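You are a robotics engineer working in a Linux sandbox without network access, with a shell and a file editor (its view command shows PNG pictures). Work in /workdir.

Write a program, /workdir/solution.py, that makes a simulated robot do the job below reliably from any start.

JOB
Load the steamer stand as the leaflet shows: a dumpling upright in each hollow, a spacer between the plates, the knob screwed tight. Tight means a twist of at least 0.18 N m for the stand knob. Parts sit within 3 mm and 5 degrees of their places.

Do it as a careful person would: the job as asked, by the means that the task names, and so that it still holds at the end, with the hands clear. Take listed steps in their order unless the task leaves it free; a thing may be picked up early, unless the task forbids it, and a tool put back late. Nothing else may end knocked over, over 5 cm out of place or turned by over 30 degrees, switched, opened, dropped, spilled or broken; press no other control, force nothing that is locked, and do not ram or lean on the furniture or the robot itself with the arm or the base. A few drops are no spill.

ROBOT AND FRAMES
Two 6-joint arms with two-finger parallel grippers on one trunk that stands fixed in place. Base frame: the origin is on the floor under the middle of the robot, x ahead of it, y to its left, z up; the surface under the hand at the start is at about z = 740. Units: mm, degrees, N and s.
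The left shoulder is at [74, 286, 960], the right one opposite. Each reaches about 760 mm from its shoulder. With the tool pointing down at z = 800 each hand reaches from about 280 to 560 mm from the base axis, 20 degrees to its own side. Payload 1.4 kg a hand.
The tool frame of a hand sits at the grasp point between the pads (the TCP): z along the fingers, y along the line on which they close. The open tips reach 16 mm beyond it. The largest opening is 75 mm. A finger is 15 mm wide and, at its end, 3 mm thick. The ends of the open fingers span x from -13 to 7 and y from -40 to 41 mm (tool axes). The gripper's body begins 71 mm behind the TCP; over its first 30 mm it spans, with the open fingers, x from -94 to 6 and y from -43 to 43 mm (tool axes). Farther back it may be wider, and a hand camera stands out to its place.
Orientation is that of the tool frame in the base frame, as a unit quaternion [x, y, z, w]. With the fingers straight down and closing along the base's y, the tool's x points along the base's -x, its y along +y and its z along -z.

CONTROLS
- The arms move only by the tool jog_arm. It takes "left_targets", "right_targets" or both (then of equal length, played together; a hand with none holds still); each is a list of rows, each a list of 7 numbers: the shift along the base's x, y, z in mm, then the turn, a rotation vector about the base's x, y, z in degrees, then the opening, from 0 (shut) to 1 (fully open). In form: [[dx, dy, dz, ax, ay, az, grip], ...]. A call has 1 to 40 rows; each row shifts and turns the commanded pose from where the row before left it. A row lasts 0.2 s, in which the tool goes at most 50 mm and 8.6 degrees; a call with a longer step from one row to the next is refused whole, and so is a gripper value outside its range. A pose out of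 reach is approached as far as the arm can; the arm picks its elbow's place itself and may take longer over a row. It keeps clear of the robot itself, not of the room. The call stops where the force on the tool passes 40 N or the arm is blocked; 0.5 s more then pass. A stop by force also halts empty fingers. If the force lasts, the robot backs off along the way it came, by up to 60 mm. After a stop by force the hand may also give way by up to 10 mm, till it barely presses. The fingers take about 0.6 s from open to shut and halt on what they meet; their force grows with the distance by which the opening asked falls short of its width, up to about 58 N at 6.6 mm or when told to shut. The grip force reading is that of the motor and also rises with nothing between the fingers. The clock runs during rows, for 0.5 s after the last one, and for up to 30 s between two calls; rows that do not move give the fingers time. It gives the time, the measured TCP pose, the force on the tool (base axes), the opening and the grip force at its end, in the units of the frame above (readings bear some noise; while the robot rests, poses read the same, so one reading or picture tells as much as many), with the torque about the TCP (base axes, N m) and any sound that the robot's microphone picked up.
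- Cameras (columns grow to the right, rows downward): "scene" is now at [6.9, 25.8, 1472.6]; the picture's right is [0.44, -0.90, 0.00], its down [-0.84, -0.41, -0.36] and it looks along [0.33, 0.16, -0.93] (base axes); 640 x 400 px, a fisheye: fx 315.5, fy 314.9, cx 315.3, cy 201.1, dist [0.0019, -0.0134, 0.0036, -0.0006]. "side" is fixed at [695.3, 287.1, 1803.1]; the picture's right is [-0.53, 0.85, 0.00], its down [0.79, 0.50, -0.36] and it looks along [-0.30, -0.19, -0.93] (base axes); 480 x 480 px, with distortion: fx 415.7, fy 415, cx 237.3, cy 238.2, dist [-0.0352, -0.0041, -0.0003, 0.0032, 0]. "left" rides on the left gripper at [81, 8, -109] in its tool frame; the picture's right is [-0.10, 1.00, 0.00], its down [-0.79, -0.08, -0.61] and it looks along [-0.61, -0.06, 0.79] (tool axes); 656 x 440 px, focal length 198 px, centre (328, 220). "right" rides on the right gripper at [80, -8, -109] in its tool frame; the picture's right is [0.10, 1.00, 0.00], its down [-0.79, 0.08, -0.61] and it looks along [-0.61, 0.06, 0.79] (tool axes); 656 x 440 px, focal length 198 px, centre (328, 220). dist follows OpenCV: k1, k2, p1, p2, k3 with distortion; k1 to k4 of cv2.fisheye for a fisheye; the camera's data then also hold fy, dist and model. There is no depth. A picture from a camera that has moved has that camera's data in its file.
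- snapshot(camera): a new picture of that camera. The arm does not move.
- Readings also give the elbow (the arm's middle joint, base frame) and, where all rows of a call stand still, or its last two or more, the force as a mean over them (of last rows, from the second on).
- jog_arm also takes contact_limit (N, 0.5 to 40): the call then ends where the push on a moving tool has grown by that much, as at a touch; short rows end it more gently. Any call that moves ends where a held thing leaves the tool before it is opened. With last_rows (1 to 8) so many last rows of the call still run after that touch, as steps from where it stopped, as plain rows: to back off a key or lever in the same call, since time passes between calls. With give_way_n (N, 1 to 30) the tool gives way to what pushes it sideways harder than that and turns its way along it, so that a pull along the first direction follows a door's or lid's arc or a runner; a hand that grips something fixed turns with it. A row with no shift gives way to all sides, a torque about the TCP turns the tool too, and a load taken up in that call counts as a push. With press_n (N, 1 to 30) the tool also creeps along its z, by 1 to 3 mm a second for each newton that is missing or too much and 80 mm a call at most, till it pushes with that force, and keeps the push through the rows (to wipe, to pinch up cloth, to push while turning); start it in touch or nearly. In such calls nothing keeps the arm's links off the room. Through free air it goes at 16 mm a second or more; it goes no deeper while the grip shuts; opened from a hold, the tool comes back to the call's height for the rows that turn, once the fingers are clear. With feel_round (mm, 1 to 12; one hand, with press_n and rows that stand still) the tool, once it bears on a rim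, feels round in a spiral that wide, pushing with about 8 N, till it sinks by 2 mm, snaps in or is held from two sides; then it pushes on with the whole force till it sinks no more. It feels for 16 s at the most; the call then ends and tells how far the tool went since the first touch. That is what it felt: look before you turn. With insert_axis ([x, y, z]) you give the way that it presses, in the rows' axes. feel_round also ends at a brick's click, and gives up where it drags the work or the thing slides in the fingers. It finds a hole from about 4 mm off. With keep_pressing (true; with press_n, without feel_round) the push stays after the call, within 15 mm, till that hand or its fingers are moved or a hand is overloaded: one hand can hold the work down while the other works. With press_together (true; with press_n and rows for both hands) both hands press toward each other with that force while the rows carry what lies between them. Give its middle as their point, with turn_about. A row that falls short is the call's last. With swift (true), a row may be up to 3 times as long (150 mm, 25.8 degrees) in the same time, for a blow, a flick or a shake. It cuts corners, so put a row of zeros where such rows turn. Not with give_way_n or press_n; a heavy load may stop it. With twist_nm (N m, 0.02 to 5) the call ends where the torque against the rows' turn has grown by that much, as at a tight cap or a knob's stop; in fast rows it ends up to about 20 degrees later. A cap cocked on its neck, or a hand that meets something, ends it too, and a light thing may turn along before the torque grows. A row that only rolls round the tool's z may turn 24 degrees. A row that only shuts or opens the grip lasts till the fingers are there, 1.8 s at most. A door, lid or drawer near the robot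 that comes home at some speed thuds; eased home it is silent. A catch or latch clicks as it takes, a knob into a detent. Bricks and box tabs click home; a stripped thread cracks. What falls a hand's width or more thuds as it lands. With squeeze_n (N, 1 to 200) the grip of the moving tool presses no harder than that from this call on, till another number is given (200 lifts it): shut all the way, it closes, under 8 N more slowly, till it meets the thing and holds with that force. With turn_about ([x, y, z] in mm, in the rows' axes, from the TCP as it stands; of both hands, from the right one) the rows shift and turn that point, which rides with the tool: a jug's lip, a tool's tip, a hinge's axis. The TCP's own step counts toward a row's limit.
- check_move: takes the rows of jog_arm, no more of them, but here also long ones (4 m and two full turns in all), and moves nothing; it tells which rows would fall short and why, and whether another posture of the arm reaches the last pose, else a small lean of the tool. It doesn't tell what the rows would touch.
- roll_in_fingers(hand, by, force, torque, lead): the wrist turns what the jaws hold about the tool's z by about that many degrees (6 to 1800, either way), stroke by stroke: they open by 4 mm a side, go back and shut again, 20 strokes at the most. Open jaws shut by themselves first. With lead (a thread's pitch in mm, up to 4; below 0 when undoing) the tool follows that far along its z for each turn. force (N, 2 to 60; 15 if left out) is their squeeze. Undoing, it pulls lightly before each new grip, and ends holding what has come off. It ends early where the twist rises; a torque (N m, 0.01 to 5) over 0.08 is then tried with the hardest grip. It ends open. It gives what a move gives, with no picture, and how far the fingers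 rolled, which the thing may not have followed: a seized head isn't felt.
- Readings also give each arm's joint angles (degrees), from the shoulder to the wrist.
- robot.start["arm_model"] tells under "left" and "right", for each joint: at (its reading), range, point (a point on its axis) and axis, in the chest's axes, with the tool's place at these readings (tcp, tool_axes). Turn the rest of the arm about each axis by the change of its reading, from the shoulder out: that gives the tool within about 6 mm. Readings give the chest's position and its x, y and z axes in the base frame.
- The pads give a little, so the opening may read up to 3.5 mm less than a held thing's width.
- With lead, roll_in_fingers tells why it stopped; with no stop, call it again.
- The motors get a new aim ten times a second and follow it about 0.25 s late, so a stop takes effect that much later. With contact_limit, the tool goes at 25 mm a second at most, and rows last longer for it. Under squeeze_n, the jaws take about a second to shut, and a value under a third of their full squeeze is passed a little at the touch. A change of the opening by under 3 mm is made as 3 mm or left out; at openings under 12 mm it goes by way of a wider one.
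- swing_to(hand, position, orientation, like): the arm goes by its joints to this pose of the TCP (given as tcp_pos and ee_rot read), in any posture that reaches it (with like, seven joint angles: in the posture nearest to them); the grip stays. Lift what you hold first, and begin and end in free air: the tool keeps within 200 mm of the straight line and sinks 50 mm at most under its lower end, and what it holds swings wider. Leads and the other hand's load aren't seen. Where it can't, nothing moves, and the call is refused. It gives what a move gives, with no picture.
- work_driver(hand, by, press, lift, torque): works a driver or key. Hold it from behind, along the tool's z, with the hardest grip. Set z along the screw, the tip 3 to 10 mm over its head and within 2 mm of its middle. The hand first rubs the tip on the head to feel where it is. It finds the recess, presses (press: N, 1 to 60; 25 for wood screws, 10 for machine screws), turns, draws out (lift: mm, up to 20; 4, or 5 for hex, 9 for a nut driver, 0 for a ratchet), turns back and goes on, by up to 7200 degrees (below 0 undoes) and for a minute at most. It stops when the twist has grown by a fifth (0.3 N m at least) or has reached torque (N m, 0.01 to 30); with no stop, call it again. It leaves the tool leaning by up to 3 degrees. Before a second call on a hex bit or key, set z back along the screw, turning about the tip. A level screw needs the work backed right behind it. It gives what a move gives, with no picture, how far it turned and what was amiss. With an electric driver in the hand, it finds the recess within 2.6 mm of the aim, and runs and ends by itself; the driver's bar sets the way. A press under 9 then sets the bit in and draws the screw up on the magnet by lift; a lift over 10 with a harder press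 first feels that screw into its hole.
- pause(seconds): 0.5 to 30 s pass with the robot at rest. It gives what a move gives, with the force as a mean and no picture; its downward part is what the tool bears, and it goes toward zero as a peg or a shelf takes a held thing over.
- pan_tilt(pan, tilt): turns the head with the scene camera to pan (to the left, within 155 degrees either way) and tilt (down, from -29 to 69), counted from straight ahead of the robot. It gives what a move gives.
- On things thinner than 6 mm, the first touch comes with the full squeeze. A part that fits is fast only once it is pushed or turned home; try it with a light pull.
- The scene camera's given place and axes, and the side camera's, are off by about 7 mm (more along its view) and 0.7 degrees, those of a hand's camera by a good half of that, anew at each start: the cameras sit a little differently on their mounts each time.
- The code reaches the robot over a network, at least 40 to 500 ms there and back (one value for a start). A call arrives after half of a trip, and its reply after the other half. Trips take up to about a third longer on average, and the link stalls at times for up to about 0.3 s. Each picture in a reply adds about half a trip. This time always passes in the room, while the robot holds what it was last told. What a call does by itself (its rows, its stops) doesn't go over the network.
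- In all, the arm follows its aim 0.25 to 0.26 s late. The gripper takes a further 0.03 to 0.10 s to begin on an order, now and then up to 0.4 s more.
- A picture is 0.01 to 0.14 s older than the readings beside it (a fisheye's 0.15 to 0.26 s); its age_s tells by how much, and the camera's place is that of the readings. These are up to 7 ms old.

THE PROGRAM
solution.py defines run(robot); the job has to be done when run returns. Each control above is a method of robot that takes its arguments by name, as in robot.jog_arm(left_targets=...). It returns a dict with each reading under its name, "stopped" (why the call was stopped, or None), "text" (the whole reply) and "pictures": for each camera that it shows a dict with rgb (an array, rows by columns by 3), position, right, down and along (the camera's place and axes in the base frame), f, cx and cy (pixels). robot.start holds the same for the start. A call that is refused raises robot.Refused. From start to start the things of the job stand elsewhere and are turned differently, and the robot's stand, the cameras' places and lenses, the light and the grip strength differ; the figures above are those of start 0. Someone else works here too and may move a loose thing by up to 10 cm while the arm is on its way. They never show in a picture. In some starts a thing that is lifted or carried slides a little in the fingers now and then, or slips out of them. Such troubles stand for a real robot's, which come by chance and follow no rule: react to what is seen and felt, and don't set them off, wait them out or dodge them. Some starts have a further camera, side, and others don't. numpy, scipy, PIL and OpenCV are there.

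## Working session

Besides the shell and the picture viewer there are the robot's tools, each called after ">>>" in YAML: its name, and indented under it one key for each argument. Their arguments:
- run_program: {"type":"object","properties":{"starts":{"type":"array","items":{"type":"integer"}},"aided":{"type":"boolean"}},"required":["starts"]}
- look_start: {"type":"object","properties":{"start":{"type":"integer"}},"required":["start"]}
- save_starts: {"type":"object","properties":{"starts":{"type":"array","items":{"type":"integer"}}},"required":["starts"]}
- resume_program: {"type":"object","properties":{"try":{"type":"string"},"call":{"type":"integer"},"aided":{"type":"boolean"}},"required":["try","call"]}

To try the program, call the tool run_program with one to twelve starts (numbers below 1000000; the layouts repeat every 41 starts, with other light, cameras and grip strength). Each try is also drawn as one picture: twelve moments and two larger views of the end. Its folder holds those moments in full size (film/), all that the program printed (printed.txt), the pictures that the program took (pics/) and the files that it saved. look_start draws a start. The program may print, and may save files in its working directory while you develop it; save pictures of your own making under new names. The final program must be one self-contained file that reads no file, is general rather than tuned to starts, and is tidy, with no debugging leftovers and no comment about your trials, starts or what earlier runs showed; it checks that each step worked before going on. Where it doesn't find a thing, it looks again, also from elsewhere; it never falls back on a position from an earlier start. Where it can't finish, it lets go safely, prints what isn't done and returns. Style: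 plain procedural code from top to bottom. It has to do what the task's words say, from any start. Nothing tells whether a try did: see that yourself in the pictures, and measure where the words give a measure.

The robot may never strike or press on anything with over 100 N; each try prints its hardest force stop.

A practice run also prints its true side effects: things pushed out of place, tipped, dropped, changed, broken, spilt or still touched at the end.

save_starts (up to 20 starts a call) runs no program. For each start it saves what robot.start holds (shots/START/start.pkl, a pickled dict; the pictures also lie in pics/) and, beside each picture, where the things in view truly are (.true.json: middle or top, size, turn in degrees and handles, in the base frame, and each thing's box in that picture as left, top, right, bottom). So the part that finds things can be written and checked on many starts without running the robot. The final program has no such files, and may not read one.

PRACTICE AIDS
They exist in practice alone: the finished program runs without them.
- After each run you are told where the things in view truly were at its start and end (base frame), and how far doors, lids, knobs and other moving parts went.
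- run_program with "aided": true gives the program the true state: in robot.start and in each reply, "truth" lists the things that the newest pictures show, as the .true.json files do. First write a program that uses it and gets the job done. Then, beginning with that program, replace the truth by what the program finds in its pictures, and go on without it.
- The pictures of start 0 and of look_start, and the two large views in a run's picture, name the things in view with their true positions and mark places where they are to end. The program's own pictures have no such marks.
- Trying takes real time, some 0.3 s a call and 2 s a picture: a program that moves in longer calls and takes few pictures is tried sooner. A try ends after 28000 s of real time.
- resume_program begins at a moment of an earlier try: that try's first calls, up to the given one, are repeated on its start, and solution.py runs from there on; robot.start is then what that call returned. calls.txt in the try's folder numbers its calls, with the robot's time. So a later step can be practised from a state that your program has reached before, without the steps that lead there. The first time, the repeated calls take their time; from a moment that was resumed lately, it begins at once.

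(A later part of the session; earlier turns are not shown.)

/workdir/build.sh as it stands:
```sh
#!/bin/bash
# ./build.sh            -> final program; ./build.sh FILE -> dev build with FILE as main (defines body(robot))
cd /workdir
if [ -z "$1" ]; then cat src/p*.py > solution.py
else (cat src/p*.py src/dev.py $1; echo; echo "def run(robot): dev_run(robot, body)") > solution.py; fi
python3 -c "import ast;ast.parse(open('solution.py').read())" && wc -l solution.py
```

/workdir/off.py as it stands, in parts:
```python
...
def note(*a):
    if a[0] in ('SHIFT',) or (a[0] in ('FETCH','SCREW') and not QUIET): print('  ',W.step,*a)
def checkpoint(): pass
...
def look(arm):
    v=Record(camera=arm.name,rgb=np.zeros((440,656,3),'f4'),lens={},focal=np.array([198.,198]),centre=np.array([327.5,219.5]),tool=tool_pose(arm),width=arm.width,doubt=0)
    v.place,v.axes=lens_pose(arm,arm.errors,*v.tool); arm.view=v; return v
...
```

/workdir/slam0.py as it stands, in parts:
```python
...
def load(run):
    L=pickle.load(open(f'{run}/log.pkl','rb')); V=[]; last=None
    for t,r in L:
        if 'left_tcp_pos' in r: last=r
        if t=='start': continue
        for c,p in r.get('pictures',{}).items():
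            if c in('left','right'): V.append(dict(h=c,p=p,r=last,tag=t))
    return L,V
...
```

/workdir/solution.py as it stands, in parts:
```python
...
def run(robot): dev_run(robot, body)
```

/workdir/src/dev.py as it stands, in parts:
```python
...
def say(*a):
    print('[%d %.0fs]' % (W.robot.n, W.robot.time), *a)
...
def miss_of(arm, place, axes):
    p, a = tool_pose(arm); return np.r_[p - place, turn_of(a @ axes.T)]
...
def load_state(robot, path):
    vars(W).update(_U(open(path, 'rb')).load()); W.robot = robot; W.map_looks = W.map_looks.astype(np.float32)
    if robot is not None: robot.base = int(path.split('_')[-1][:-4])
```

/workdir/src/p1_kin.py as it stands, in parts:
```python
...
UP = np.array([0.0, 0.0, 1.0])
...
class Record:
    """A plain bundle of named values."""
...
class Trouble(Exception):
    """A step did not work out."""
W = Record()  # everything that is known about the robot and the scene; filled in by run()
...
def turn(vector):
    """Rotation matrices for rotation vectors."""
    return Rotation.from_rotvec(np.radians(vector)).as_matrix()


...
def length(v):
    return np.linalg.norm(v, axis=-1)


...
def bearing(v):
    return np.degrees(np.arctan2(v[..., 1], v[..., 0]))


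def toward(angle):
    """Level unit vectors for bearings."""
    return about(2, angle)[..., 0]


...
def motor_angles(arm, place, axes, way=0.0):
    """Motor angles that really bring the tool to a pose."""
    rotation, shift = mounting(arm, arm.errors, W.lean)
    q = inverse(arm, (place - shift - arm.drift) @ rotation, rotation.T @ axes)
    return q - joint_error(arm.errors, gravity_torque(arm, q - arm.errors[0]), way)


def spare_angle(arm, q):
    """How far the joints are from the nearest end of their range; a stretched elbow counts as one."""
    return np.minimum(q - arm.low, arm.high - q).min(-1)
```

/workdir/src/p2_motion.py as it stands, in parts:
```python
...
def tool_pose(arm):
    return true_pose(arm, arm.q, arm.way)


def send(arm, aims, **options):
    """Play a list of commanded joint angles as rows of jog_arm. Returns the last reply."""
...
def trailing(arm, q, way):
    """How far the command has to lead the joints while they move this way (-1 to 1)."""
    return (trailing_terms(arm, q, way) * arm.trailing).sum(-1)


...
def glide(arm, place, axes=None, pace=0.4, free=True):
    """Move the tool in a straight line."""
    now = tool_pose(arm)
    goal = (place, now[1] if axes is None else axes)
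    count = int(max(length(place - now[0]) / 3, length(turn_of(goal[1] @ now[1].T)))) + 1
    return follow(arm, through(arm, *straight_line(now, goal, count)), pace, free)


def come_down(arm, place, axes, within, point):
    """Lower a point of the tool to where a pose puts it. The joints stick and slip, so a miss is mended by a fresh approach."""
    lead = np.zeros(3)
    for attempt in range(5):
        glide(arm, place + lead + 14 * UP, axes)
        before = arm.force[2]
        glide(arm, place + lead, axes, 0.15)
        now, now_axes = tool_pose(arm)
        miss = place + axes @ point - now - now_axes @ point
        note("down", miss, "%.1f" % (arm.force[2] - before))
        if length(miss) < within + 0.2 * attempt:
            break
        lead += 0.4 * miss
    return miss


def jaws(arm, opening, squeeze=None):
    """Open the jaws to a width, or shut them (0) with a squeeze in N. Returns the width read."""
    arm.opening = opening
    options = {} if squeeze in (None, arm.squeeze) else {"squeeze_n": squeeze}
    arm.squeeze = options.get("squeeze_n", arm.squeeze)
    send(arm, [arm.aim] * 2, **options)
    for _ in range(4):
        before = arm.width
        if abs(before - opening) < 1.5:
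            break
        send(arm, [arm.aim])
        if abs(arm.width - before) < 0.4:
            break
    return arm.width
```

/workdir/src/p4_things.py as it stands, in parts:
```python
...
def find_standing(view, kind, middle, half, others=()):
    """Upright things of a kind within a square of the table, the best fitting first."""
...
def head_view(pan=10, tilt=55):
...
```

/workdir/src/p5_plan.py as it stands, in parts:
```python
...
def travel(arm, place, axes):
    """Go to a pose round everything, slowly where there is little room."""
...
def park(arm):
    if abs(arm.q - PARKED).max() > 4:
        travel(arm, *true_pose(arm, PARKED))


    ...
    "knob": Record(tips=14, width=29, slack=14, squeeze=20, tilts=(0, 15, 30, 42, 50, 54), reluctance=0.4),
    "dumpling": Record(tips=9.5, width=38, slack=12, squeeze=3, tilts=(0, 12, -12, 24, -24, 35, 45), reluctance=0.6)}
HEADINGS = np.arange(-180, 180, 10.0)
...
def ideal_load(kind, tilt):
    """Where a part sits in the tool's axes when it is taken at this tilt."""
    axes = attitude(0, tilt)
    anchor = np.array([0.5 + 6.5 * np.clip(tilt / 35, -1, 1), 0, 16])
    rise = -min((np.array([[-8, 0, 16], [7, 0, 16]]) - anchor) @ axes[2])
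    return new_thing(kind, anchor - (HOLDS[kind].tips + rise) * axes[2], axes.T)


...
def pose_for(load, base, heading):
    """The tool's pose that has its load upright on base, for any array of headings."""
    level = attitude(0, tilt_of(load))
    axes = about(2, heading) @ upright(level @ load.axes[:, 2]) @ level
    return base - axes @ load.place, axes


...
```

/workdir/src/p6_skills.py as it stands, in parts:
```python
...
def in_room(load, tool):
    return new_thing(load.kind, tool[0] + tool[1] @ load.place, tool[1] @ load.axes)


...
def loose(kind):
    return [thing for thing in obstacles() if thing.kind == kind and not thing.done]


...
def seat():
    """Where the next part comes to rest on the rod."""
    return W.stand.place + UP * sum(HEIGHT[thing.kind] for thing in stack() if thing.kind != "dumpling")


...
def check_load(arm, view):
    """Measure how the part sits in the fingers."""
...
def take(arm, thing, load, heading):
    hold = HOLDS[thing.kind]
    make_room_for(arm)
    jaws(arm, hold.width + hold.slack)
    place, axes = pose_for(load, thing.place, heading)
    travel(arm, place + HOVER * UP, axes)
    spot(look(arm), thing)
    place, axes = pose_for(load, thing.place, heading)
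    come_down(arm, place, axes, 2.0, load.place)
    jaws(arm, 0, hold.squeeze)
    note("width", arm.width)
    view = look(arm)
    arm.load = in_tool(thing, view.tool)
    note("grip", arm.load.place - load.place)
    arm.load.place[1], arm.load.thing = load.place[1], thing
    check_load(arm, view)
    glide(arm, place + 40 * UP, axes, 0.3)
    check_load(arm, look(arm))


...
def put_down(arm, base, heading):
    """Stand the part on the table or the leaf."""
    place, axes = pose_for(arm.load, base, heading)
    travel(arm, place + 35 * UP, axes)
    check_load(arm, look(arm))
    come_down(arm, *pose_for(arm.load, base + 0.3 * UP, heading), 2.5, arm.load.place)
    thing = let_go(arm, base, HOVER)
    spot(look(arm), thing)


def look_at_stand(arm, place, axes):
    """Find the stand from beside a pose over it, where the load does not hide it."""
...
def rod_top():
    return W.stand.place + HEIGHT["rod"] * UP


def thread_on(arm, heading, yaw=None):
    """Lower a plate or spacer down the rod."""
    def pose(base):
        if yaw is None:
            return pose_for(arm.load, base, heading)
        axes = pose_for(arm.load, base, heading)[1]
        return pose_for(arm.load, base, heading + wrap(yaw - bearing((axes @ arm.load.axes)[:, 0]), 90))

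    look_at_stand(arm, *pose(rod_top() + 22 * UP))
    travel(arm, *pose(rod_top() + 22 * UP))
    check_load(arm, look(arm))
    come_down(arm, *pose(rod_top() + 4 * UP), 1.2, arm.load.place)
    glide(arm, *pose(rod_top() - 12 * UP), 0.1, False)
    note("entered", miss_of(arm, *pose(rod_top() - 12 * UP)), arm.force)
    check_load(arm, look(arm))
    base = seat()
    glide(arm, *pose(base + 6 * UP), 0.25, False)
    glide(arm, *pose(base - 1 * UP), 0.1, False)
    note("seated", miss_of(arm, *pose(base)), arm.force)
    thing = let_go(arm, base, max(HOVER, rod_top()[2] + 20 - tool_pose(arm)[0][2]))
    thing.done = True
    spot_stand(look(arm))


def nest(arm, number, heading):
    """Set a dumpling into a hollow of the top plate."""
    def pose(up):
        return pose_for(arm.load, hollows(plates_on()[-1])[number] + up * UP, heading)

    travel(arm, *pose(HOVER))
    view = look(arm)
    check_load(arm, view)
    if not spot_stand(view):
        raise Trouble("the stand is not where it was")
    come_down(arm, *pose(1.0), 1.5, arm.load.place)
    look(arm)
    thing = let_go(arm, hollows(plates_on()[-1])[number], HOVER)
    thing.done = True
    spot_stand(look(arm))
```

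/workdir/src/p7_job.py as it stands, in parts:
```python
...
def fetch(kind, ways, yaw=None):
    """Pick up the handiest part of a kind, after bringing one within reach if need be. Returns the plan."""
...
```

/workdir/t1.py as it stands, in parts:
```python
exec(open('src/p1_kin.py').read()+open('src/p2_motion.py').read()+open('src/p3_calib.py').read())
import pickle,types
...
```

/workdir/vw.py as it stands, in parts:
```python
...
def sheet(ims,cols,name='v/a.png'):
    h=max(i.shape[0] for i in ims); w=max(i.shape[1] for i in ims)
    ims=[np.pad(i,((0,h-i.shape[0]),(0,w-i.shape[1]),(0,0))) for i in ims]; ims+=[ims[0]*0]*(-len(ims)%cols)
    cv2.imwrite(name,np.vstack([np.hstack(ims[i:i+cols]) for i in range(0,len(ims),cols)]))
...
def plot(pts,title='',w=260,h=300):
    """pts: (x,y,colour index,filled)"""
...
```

```bash
cd /workdir && python3 -c "
from vw import *
L=pickle.load(open('runs/018_start0/log.pkl','rb'))
np.set_printoptions(precision=1,suppress=True,linewidth=200,sign=' ',floatmode='fixed')
for n in range(12):
    print(n,' | '.join(str(np.array([l[2][[0,2]] for l in L if l[0]==n and l[1]==s]).T.ravel()) for s in (0,1,2)))
ims=[]
for j in (1,2,3):
    for sg in (1,-1):
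        P=[(l[6][j],l[5][j],l[1],abs(l[4][j])>1.5) for l in L if l[4][j]*sg>.3]
        ims.append(plot(P,'J%d lag vs q, dir %d'%(j+1,sg),440,330))
sheet(ims,3)
"
```

```text
0 [-0.2  0.0 -0.9  0.1 -0.8 -1.1] | [ 0.1 -0.1 -0.7 -0.1 -0.1 -0.9] | [-1.6 -0.3 -0.4 -0.5 -0.4 -0.1]
1 [-0.2 -2.8 -0.0 -0.7 -3.1 -1.5] | [-0.8 -1.0 -0.8 -0.5  0.1  0.2] | [-1.2 -1.3 -1.4 -0.1 -1.8 -1.1]
2 [-0.2  0.7 -0.2 -0.3 -1.7 -2.7] | [-0.7  0.1 -0.5  0.2 -0.3 -3.0] | [-1.5  0.5  0.4 -0.7 -0.1  0.2]
3 [ 0.1 -0.1 -2.1 -0.2 -1.9 -5.1] | [-1.3 -2.6 -2.3 -2.8 -4.3 -2.6] | [-0.5 -1.4 -1.8 -1.6 -3.2 -4.7]
4 [ 0.0  0.9  0.4 -1.6 -1.3 -0.6] | [-0.9  0.5 -0.4 -0.8  0.5  0.5] | [-0.8  0.7  0.4 -1.3 -0.9  0.3]
5 [ 0.6 -1.3  0.5  0.4 -3.8 -2.0] | [-0.3 -1.2 -0.6  0.5 -1.0 -1.3] | [ 0.8 -1.4 -0.4 -0.1 -1.3 -1.4]
6 [-0.4  0.8  0.3 -0.6 -0.4  0.1] | [-0.5 -0.8 -0.8 -2.2 -1.6 -0.6] | [-0.9 -0.1 -0.3 -1.6 -1.0  0.2]
7 [-0.1 -1.6 -1.4 -1.2 -4.9 -7.5] | [-1.4 -1.2  0.1 -0.1  0.2  0.2] | [-0.3 -0.9 -0.0  0.6 -1.2 -0.6]
8 [ 0.8  0.5 -0.0 -0.4  0.6  0.1] | [ 0.8  0.1 -0.6 -1.0 -0.7 -0.9] | [ 1.2 -0.7 -0.8 -0.2 -0.5 -2.0]
9 [-0.1 -0.6  0.1 -0.2 -0.5  0.1] | [-0.4 -0.8  0.6 -1.3 -1.5 -1.8] | [ 0.2 -0.9 -0.8 -0.8 -2.6 -2.5]
10 [ 0.2 -0.1 -2.2 -0.4 -0.9 -3.3] | [-0.1 -0.8 -0.5 -3.2 -2.4 -1.8] | [-0.4 -1.2 -0.2 -3.0 -1.9 -1.2]
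11 [-1.5 -0.7  0.9 -1.5 -1.2  0.4] | [-1.1 -1.1 -0.4 -0.2 -0.6 -0.5] | [-0.7 -1.6 -1.0 -0.7 -1.5 -1.7]
```

View /workdir/v/a.png

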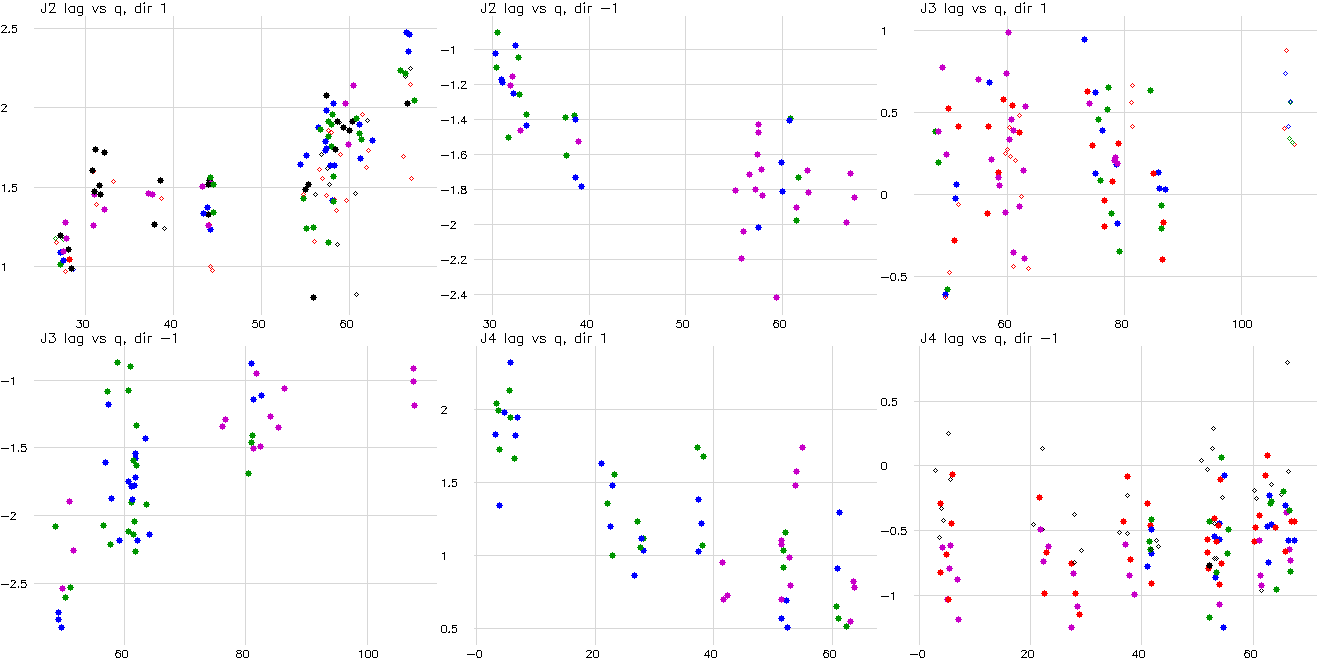

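```bash
cd /workdir && python3 - <<'E'
p=open('src/p2_motion.py').read()
a=p.index("def come_down("); b=p.index("def jaws(")
p=p[:a]+'''def come_down(arm, place, axes, within, point):
    """Lower a point of the tool to where a pose puts it, within so many mm sideways and in height.

    The joints stick and slip. So the tool also pitches a little on its way, which keeps them all
    moving, and a miss is mended by a fresh approach rather than by a nudge.
    """
    outward, target = toward(bearing(place - arm.foot)), place + axes @ point
    pitched = turn(np.outer([3, -3, 1.5, -1.5, 0], np.cross(UP, outward))) @ axes
    starts = motor_angles(arm, target + 14 * UP - pitched @ point, pitched)
    run_up = abs(starts - motor_angles(arm, place, axes))[:, 1:4].min(1) + 100 * np.minimum(spare_angle(arm, starts) - 1.5, 0)
    start, lead = pitched[np.argmax(run_up)], 0.8 * UP + 0.5 * outward
    for attempt in range(5):
        glide(arm, target + lead + 14 * UP - start @ point, start)
        glide(arm, place + lead, axes, 0.2)
        now, now_axes = tool_pose(arm)
        miss = target - now - now_axes @ point
        note("down", miss, arm.force)
        if length(miss[:2]) < within[0] + 0.15 * attempt and abs(miss[2]) < within[1] + 0.15 * attempt:
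            return
        lead += np.clip(0.6 * miss, -2, 2)
    raise Trouble(f"the {arm.name} hand keeps missing its aim")


def touch_down(arm, place, axes):
    """Lower a held part till it rests on what is under it."""
    for depth in (1, 3, 5):
        glide(arm, place - depth * UP, axes, 0.1, False)
        note("touch", miss_of(arm, place, axes), arm.force)
        if tool_pose(arm)[0][2] < place[2] + 1.2:
            return
    if tool_pose(arm)[0][2] > place[2] + 3.5:
        raise Trouble(f"the {arm.load.kind} does not go all the way down")


'''+p[b:]
p=p.replace("    send(arm, [arm.aim] * 2, **options)\n","    send(arm, [np.clip(arm.q + trailing(arm, arm.q, 0), arm.low + 0.3, arm.high - 0.3)] * 2, **options)\n")
open('src/p2_motion.py','w').write(p)
p=open('src/p6_skills.py').read()
p=p.replace("come_down(arm, place, axes, 2.0, load.place)","come_down(arm, place, axes, (2.5, 2.2), load.place)")
p=p.replace("    come_down(arm, *pose_for(arm.load, base + 0.3 * UP, heading), 2.5, arm.load.place)\n","    glide(arm, *pose_for(arm.load, base + 8 * UP, heading))\n    touch_down(arm, *pose_for(arm.load, base, heading))\n")
p=p.replace("come_down(arm, *pose(rod_top() + 4 * UP), 1.2, arm.load.place)","come_down(arm, *pose(rod_top() + 5 * UP), (1.2, 4), arm.load.place)")
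p=p.replace("""    glide(arm, *pose(base - 1 * UP), 0.1, False)
    note("seated", miss_of(arm, *pose(base)), arm.force)
""","""    touch_down(arm, *pose(base))
""")
p=p.replace("come_down(arm, *pose(1.0), 1.5, arm.load.place)","come_down(arm, *pose(2.0), (1.4, 1.8), arm.load.place)")
open('src/p6_skills.py','w').write(p)
p=open('src/p5_plan.py').read()
p=p.replace("tips=9.5, width=38","tips=12, width=38")
open('src/p5_plan.py','w').write(p)
E
cat > ex6.py <<'E'
STATE='/workdir/runs/016_start0/state_18_461.pkl'
def stroke_range(arm,load):
    way=bearing(W.stand.place-arm.foot); H=way+np.arange(-120,121,5.)
    ok=np.minimum(*(spare_angle(arm,motor_angles(arm,*pose_for(load,b,H))) for b in (rod_top()+5*UP,seat())))>4
    runs=np.split(np.arange(len(H)),np.flatnonzero(np.diff(ok))+1); run=max((r for r in runs if ok[r[0]]),key=len,default=None)
    return (H[run[-1]],H[run[0]]) if run is not None else (0,0)
def body(robot):
    load_state(robot,STATE)
    for t in (0,8,15,30): print(t,{n:np.round(stroke_range(a,ideal_load('knob',t))) for n,a in W.arms.items()})
    load=ideal_load('knob',8)
    arm=max(W.arms.values(),key=lambda a:np.subtract(*stroke_range(a,load))); hi,lo=stroke_range(arm,load); hi-=5
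    for k in range(3):
        try: fetch('knob',[Record(arm=arm,tilt=8,load=load,costs=np.zeros(36))]); break
        except Trouble as e:
            say(e); park(arm); kn=loose('knob')[0]; kn.place=find_standing(head_view(),'knob',kn.place,130)[0].place
    look_at_stand(arm,*pose_for(arm.load,rod_top()+22*UP,hi)); travel(arm,*pose_for(arm.load,rod_top()+22*UP,hi)); check_load(arm,look(arm))
    come_down(arm,*pose_for(arm.load,rod_top()+5*UP,hi),(1.0,4),arm.load.place); checkpoint()
    def state(m):
        k=in_room(arm.load,tool_pose(arm)); say(m,k.place-rod_top(),'F',arm.force,'T',arm.torque,'lag6 %.2f'%(arm.aim-arm.q)[5],'w',arm.width)
    state('over')
    for z in (0,-3,-6,-9,-12):
        glide(arm,*pose_for(arm.load,rod_top()+z*UP,hi),.1,False); state('z %d'%z)
        if arm.force[2]>3: break
    look(arm); z=in_room(arm.load,tool_pose(arm)).place[2]-rod_top()[2]
    for n in range(7):
        for h in np.linspace(hi,lo,3)[1:]:
            glide(arm,*pose_for(arm.load,rod_top()+(z-3)*UP,h),1.0,False); state('stroke %d %d'%(n,h))
        z=in_room(arm.load,tool_pose(arm)).place[2]-rod_top()[2]
        jaws(arm,42); look(arm)
        for h in np.linspace(lo,hi,3)[1:]: glide(arm,*pose_for(arm.load,rod_top()+z*UP,h),1.3)
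        look(arm); jaws(arm,0,20); state('regrip')
    checkpoint()
E
./build.sh ex6.py
```

```text
1613 solution.py
```

>>> resume_program:
  try: "016_start0"
  call: 461
  aided: true

```text
start 0: the program ran to its end; ended at 939 s after 29 calls; force stops 0; side effects: none; picture: runs/019_start0/film.png
truly, at the start (base frame, mm): steamer stand middle [475.0, 20.0, 824.0], turned 41.0 degrees; steamer plate middle [346.0, 215.0, 754.0], turned -90.0 degrees; rice dumpling middle [315.0, -153.0, 764.0], turned -86.0 degrees; rice dumpling middle [319.0, -221.0, 764.0], turned -49.0 degrees; rice dumpling middle [324.0, -288.0, 764.0], turned -12.0 degrees; rice dumpling middle [328.0, -356.0, 764.0], turned 25.0 degrees; brass spacer middle [636.0, -52.0, 752.0], turned -112.0 degrees; steamer plate middle [382.0, 470.0, 754.0], turned -95.0 degrees; rice dumpling middle [382.0, -148.0, 764.0], turned -49.0 degrees; rice dumpling middle [387.0, -216.0, 764.0], turned -12.0 degrees; rice dumpling middle [392.0, -284.0, 764.0], turned 25.0 degrees; rice dumpling middle [396.0, -352.0, 764.0], turned 62.0 degrees; brass spacer middle [605.0, -131.0, 752.0], turned -62.0 degrees; steamer plate middle [518.0, 315.0, 754.0], turned -50.0 degrees; rice dumpling middle [450.0, -144.0, 764.0], turned -12.0 degrees; rice dumpling middle [455.0, -211.0, 764.0], turned 25.0 degrees
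truly, at the end (base frame, mm): steamer plate middle [315.0, 33.0, 776.0], turned -36.0 degrees; rice dumpling middle [365.0, 46.0, 837.0], turned 35.0 degrees; rice dumpling middle [269.0, 15.0, 889.0], turned 22.0 degrees; steamer plate middle [315.0, 34.0, 880.0], turned -111.0 degrees; rice dumpling middle [362.0, 54.0, 889.0], turned 52.0 degrees; steamer plate middle [315.0, 34.0, 828.0], turned -122.0 degrees; rice dumpling middle [297.0, 80.0, 889.0], turned 87.0 degrees; rice dumpling middle [366.0, 39.0, 785.0], turned 70.0 degrees; rice dumpling middle [335.0, -14.0, 889.0], turned 111.0 degrees; stand knob middle [464.0, 12.0, 756.0], turned -54.0 degrees
0 {'left': array([  69., -166.]), 'right': array([173., -62.])}
8 {'left': array([  69., -161.]), 'right': array([168., -57.])}
15 {'left': array([  64., -156.]), 'right': array([168., -57.])}
30 {'left': array([  49., -136.]), 'right': array([148., -42.])}
[0 0s] SHIFT knob [ 628.81 -273.19  740.  ] -> [478.  96. 740.] right tilt 30 0.0 60.0 cost 14.3
[3 890s] spot knob [ 629.99 -273.99  740.  ] [ 1.18 -0.8   0.  ] 1.00 1.00 doubt 0.14
[5 894s] down [-3.79 -0.8  -2.9 ] [-3.4  0.   0.3]
[7 898s] down [-0.9   0.23 -1.44] [-3.3 -0.2 -0.1]
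[10 900s] width 30.3
[11 900s] grip [ 0.74 -0.06  0.81]
[11 900s] in hand [ 0.24 -0.09 -0.08] 0.53 1.00 30.3
[13 903s] in hand [-0.17  0.34  0.49] 0.56 1.00 30.3
[15 908s] in hand [-0.92  0.25  1.93] 0.54 1.00 30.3
[17 912s] touch [-0.66  1.25  0.21  0.31 -0.09  0.05] [-1.4 -2.2  0.2]
[21 916s] spot knob [477.34  97.68 740.  ] [-0.66  1.68  0.  ] 1.00 0.97 doubt 0.21
[21 916s] FETCH knob [477.34  97.68 740.  ] left tilt 8 -30.0 -30.0 cost 3.9
[25 930s] spot knob [477.34  97.68 740.  ] [0. 0. 0.] 1.00 0.00 doubt 0.18
[25 930s] the knob is not where it was
^^^^^^^^^^^^^
  File "solution.py", line 1458, in fetch
    take(plan.arm, plan.thing, plan.load, plan.pick)
    ~~~~^^^^^^^^^^^^^^^^^^^^^^^^^^^^^^^^^^^^^^^^^^^^
  File "solution.py", line 1264, in take
    spot(look(arm), thing)
    ~~~~^^^^^^^^^^^^^^^^^^
  File "solution.py", line 1215, in spot
    raise Trouble(f"the {thing.kind} is not where it was")
<run_path>.Trouble: the knob is not where it was

During handling of the above exception, another exception occurred:

Traceback (most recent call last):
  File "solution.py", line 1552, in dev_run
    try: body(Proxy(robot))
         ~~~~^^^^^^^^^^^^^^
  File "solution.py", line 1594, in body
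    say(e); park(arm); kn=loose('knob')[0]; kn.place=find_standing(head_view(),'knob',kn.place,130)[0].place
                                                     ~~~~~~~~~~~~~~~~~~~~~~~~~~~~~~~~~~~~~~~~~~~~~~^^^
IndexError: list index out of range

real 26 cpu 7
```

```bash
cd /workdir && python3 - <<'E'
p=open('ex6.py').read()
p=p.replace("say(e); park(arm); kn=loose('knob')[0]; kn.place=find_standing(head_view(),'knob',kn.place,130)[0].place","say(e); kn=loose('knob')[0]; kn.place=find_standing(arm.view,'knob',kn.place,130)[0].place")
open('ex6.py','w').write(p)
E
./build.sh ex6.py
```

```text
1613 solution.py
```

>>> resume_program:
  try: "016_start0"
  call: 461
  aided: true

```text
start 0: the program ran to its end; ended at 1157 s after 116 calls; force stops 0; side effects: steam knob is still touched; picture: runs/020_start0/film.png
truly, at the start (base frame, mm): steamer stand middle [475.0, 20.0, 824.0], turned 41.0 degrees; steamer plate middle [346.0, 215.0, 754.0], turned -90.0 degrees; rice dumpling middle [315.0, -153.0, 764.0], turned -86.0 degrees; rice dumpling middle [319.0, -221.0, 764.0], turned -49.0 degrees; rice dumpling middle [324.0, -288.0, 764.0], turned -12.0 degrees; rice dumpling middle [328.0, -356.0, 764.0], turned 25.0 degrees; brass spacer middle [636.0, -52.0, 752.0], turned -112.0 degrees; steamer plate middle [382.0, 470.0, 754.0], turned -95.0 degrees; rice dumpling middle [382.0, -148.0, 764.0], turned -49.0 degrees; rice dumpling middle [387.0, -216.0, 764.0], turned -12.0 degrees; rice dumpling middle [392.0, -284.0, 764.0], turned 25.0 degrees; rice dumpling middle [396.0, -352.0, 764.0], turned 62.0 degrees; brass spacer middle [605.0, -131.0, 752.0], turned -62.0 degrees; steamer plate middle [518.0, 315.0, 754.0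], turned -50.0 degrees; rice dumpling middle [450.0, -144.0, 764.0], turned -12.0 degrees; rice dumpling middle [455.0, -211.0, 764.0], turned 25.0 degrees
truly, at the end (base frame, mm): steamer plate middle [315.0, 33.0, 776.0], turned -36.0 degrees; rice dumpling middle [269.0, 16.0, 889.0], turned 21.0 degrees; steamer plate middle [315.0, 34.0, 880.0], turned -112.0 degrees; rice dumpling middle [362.0, 53.0, 889.0], turned 52.0 degrees; steamer plate middle [315.0, 34.0, 828.0], turned -123.0 degrees; rice dumpling middle [298.0, 80.0, 889.0], turned 86.0 degrees; rice dumpling middle [334.0, -14.0, 889.0], turned 110.0 degrees; stand knob middle [315.0, 33.0, 912.0], turned -57.0 degrees; leaf-lined steel tray middle [389.0, -250.0, 746.0], turned -86.0 degrees
 -0.3  0.6] T [-0.02  0.03  0.  ] lag6 0.19 w 29.9
[47 972s] z -6 [ 0.78 -0.94 -4.23] F [ 1.5 -0.9  0.1] T [-0.01  0.03  0.04] lag6 -0.21 w 29.9
[48 973s] z -9 [-0.02 -1.01 -6.74] F [ 0.9 -0.4  2.9] T [0.06 0.04 0.03] lag6 -0.14 w 29.9
[49 974s] z -12 [ 0.61 -0.53 -7.13] F [ 1.4 -0.7  7.6] T [0.06 0.   0.03] lag6 -0.02 w 29.9
[51 981s] stroke 0 -48 [-0.93 -0.89 -6.55] F [-1.7 -0.8  3.6] T [ 0.12 -0.02  0.04] lag6 -1.26 w 29.9
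[52 987s] stroke 0 -160 [ 1.92  1.5  -7.04] F [ 0.6 -2.7  2.2] T [0.17 0.22 0.05] lag6 -0.60 w 29.9
[59 1001s] regrip [ 1.56  1.08 -6.51] F [-0.2 -0.4 -0.4] T [0.01 0.04 0.03] lag6 -0.44 w 30.3
[60 1007s] stroke 1 -48 [ 2.12 -1.01 -6.9 ] F [ 0.6 -0.2  4. ] T [0.01 0.17 0.04] lag6 -1.16 w 30.3
[61 1013s] stroke 1 -160 [ 1.52  1.66 -7.25] F [ 2.2 -1.5  1.7] T [0.03 0.14 0.06] lag6 -0.91 w 30.3
[69 1027s] regrip [ 1.3   1.09 -8.29] F [ 0.2 -0.3 -0.1] T [ 0.01 -0.01  0.  ] lag6 -0.37 w 29.9
[70 1033s] stroke 2 -48 [ 1.72 -0.84 -8.48] F [ 0.7 -1.3  4.5] T [0.09 0.04 0.04] lag6 -0.89 w 29.9
[71 1039s] stroke 2 -160 [ 1.77  1.97 -8.84] F [ 1.8 -0.1  0.7] T [-0.04  0.07  0.08] lag6 -1.10 w 29.9
[79 1054s] regrip [  1.24   1.46 -10.1 ] F [0.7 0.3 0.5] T [ 0.03  0.02 -0.02] lag6 -0.48 w 30.3
[80 1060s] stroke 3 -48 [  1.76  -1.63 -10.54] F [0.1 0.7 1.3] T [0.01 0.08 0.05] lag6 -0.99 w 30.3
[81 1066s] stroke 3 -160 [  0.51   1.26 -11.31] F [ 0.8 -1.   0.8] T [-0.12 -0.03  0.04] lag6 -0.87 w 30.3
[89 1080s] regrip [  2.01   2.24 -13.19] F [ 0.2 -0.6  0.3] T [-0.01  0.01  0.02] lag6 -0.21 w 29.6
[90 1086s] stroke 4 -48 [  2.4   -1.69 -13.22] F [ 0.7 -1.2  2.5] T [0.11 0.05 0.05] lag6 -1.03 w 29.6
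[91 1092s] stroke 4 -160 [  0.27   1.08 -13.78] F [ 0.3 -1.8  2.4] T [0.   0.12 0.07] lag6 -1.04 w 29.6
[98 1105s] regrip [  0.96   0.17 -16.28] F [ 0.4  0.1 -0.2] T [ 0.02 -0.01 -0.02] lag6 0.03 w 30.3
[99 1111s] stroke 5 -48 [  1.22  -0.19 -16.46] F [ 1.2 -1.5  1.4] T [ 0.06 -0.04  0.02] lag6 -0.94 w 30.3
[100 1117s] stroke 5 -160 [  2.19   1.79 -16.82] F [ 1.6 -2.3  2. ] T [-0.03  0.03  0.02] lag6 -0.72 w 30.3
[107 1131s] regrip [  0.6   -0.06 -20.35] F [-1.   0.3  0.4] T [-0.01 -0.03  0.02] lag6 -0.26 w 29.6
[108 1137s] stroke 6 -48 [  0.01  -0.51 -20.42] F [-0.1 -0.5  1.1] T [ 0.1  -0.11  0.05] lag6 -0.93 w 29.6
[109 1143s] stroke 6 -160 [  1.5    1.53 -21.11] F [ 0.6 -1.1  0.2] T [-0.14 -0.06  0.08] lag6 -1.15 w 29.6
[116 1157s] regrip [  0.84  -0.32 -24.6 ] F [0.3 0.4 0.4] T [0.06 0.12 0.04] lag6 -0.16 w 29.9
[116 1157s] == step 18
real 161 cpu 21
```

```bash
cd /workdir; ls; wc -l src/*.py
```

```text
aik.py
ba0.py
build.sh
devlib.py
dn.py
ex1.py
ex2.py
ex3.py
ex4.py
ex5.py
ex6.py
fit0.py
fit1.py
fr0.py
fr1.py
fr2.py
g1.py
g2.py
g3.py
kin.py
lst.py
o0.txt
off.py
pics
rp.py
runs
shots
show.py
sight9.pkl
slam0.py
solution.py
src
start0
t1.py
tr.py
v
vw.py
   65 src/dev.py
  199 src/p1_kin.py
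  194 src/p2_motion.py
  308 src/p3_calib.py
  279 src/p4_things.py
  186 src/p5_plan.py
  197 src/p6_skills.py
  151 src/p7_job.py
 1579 total
```

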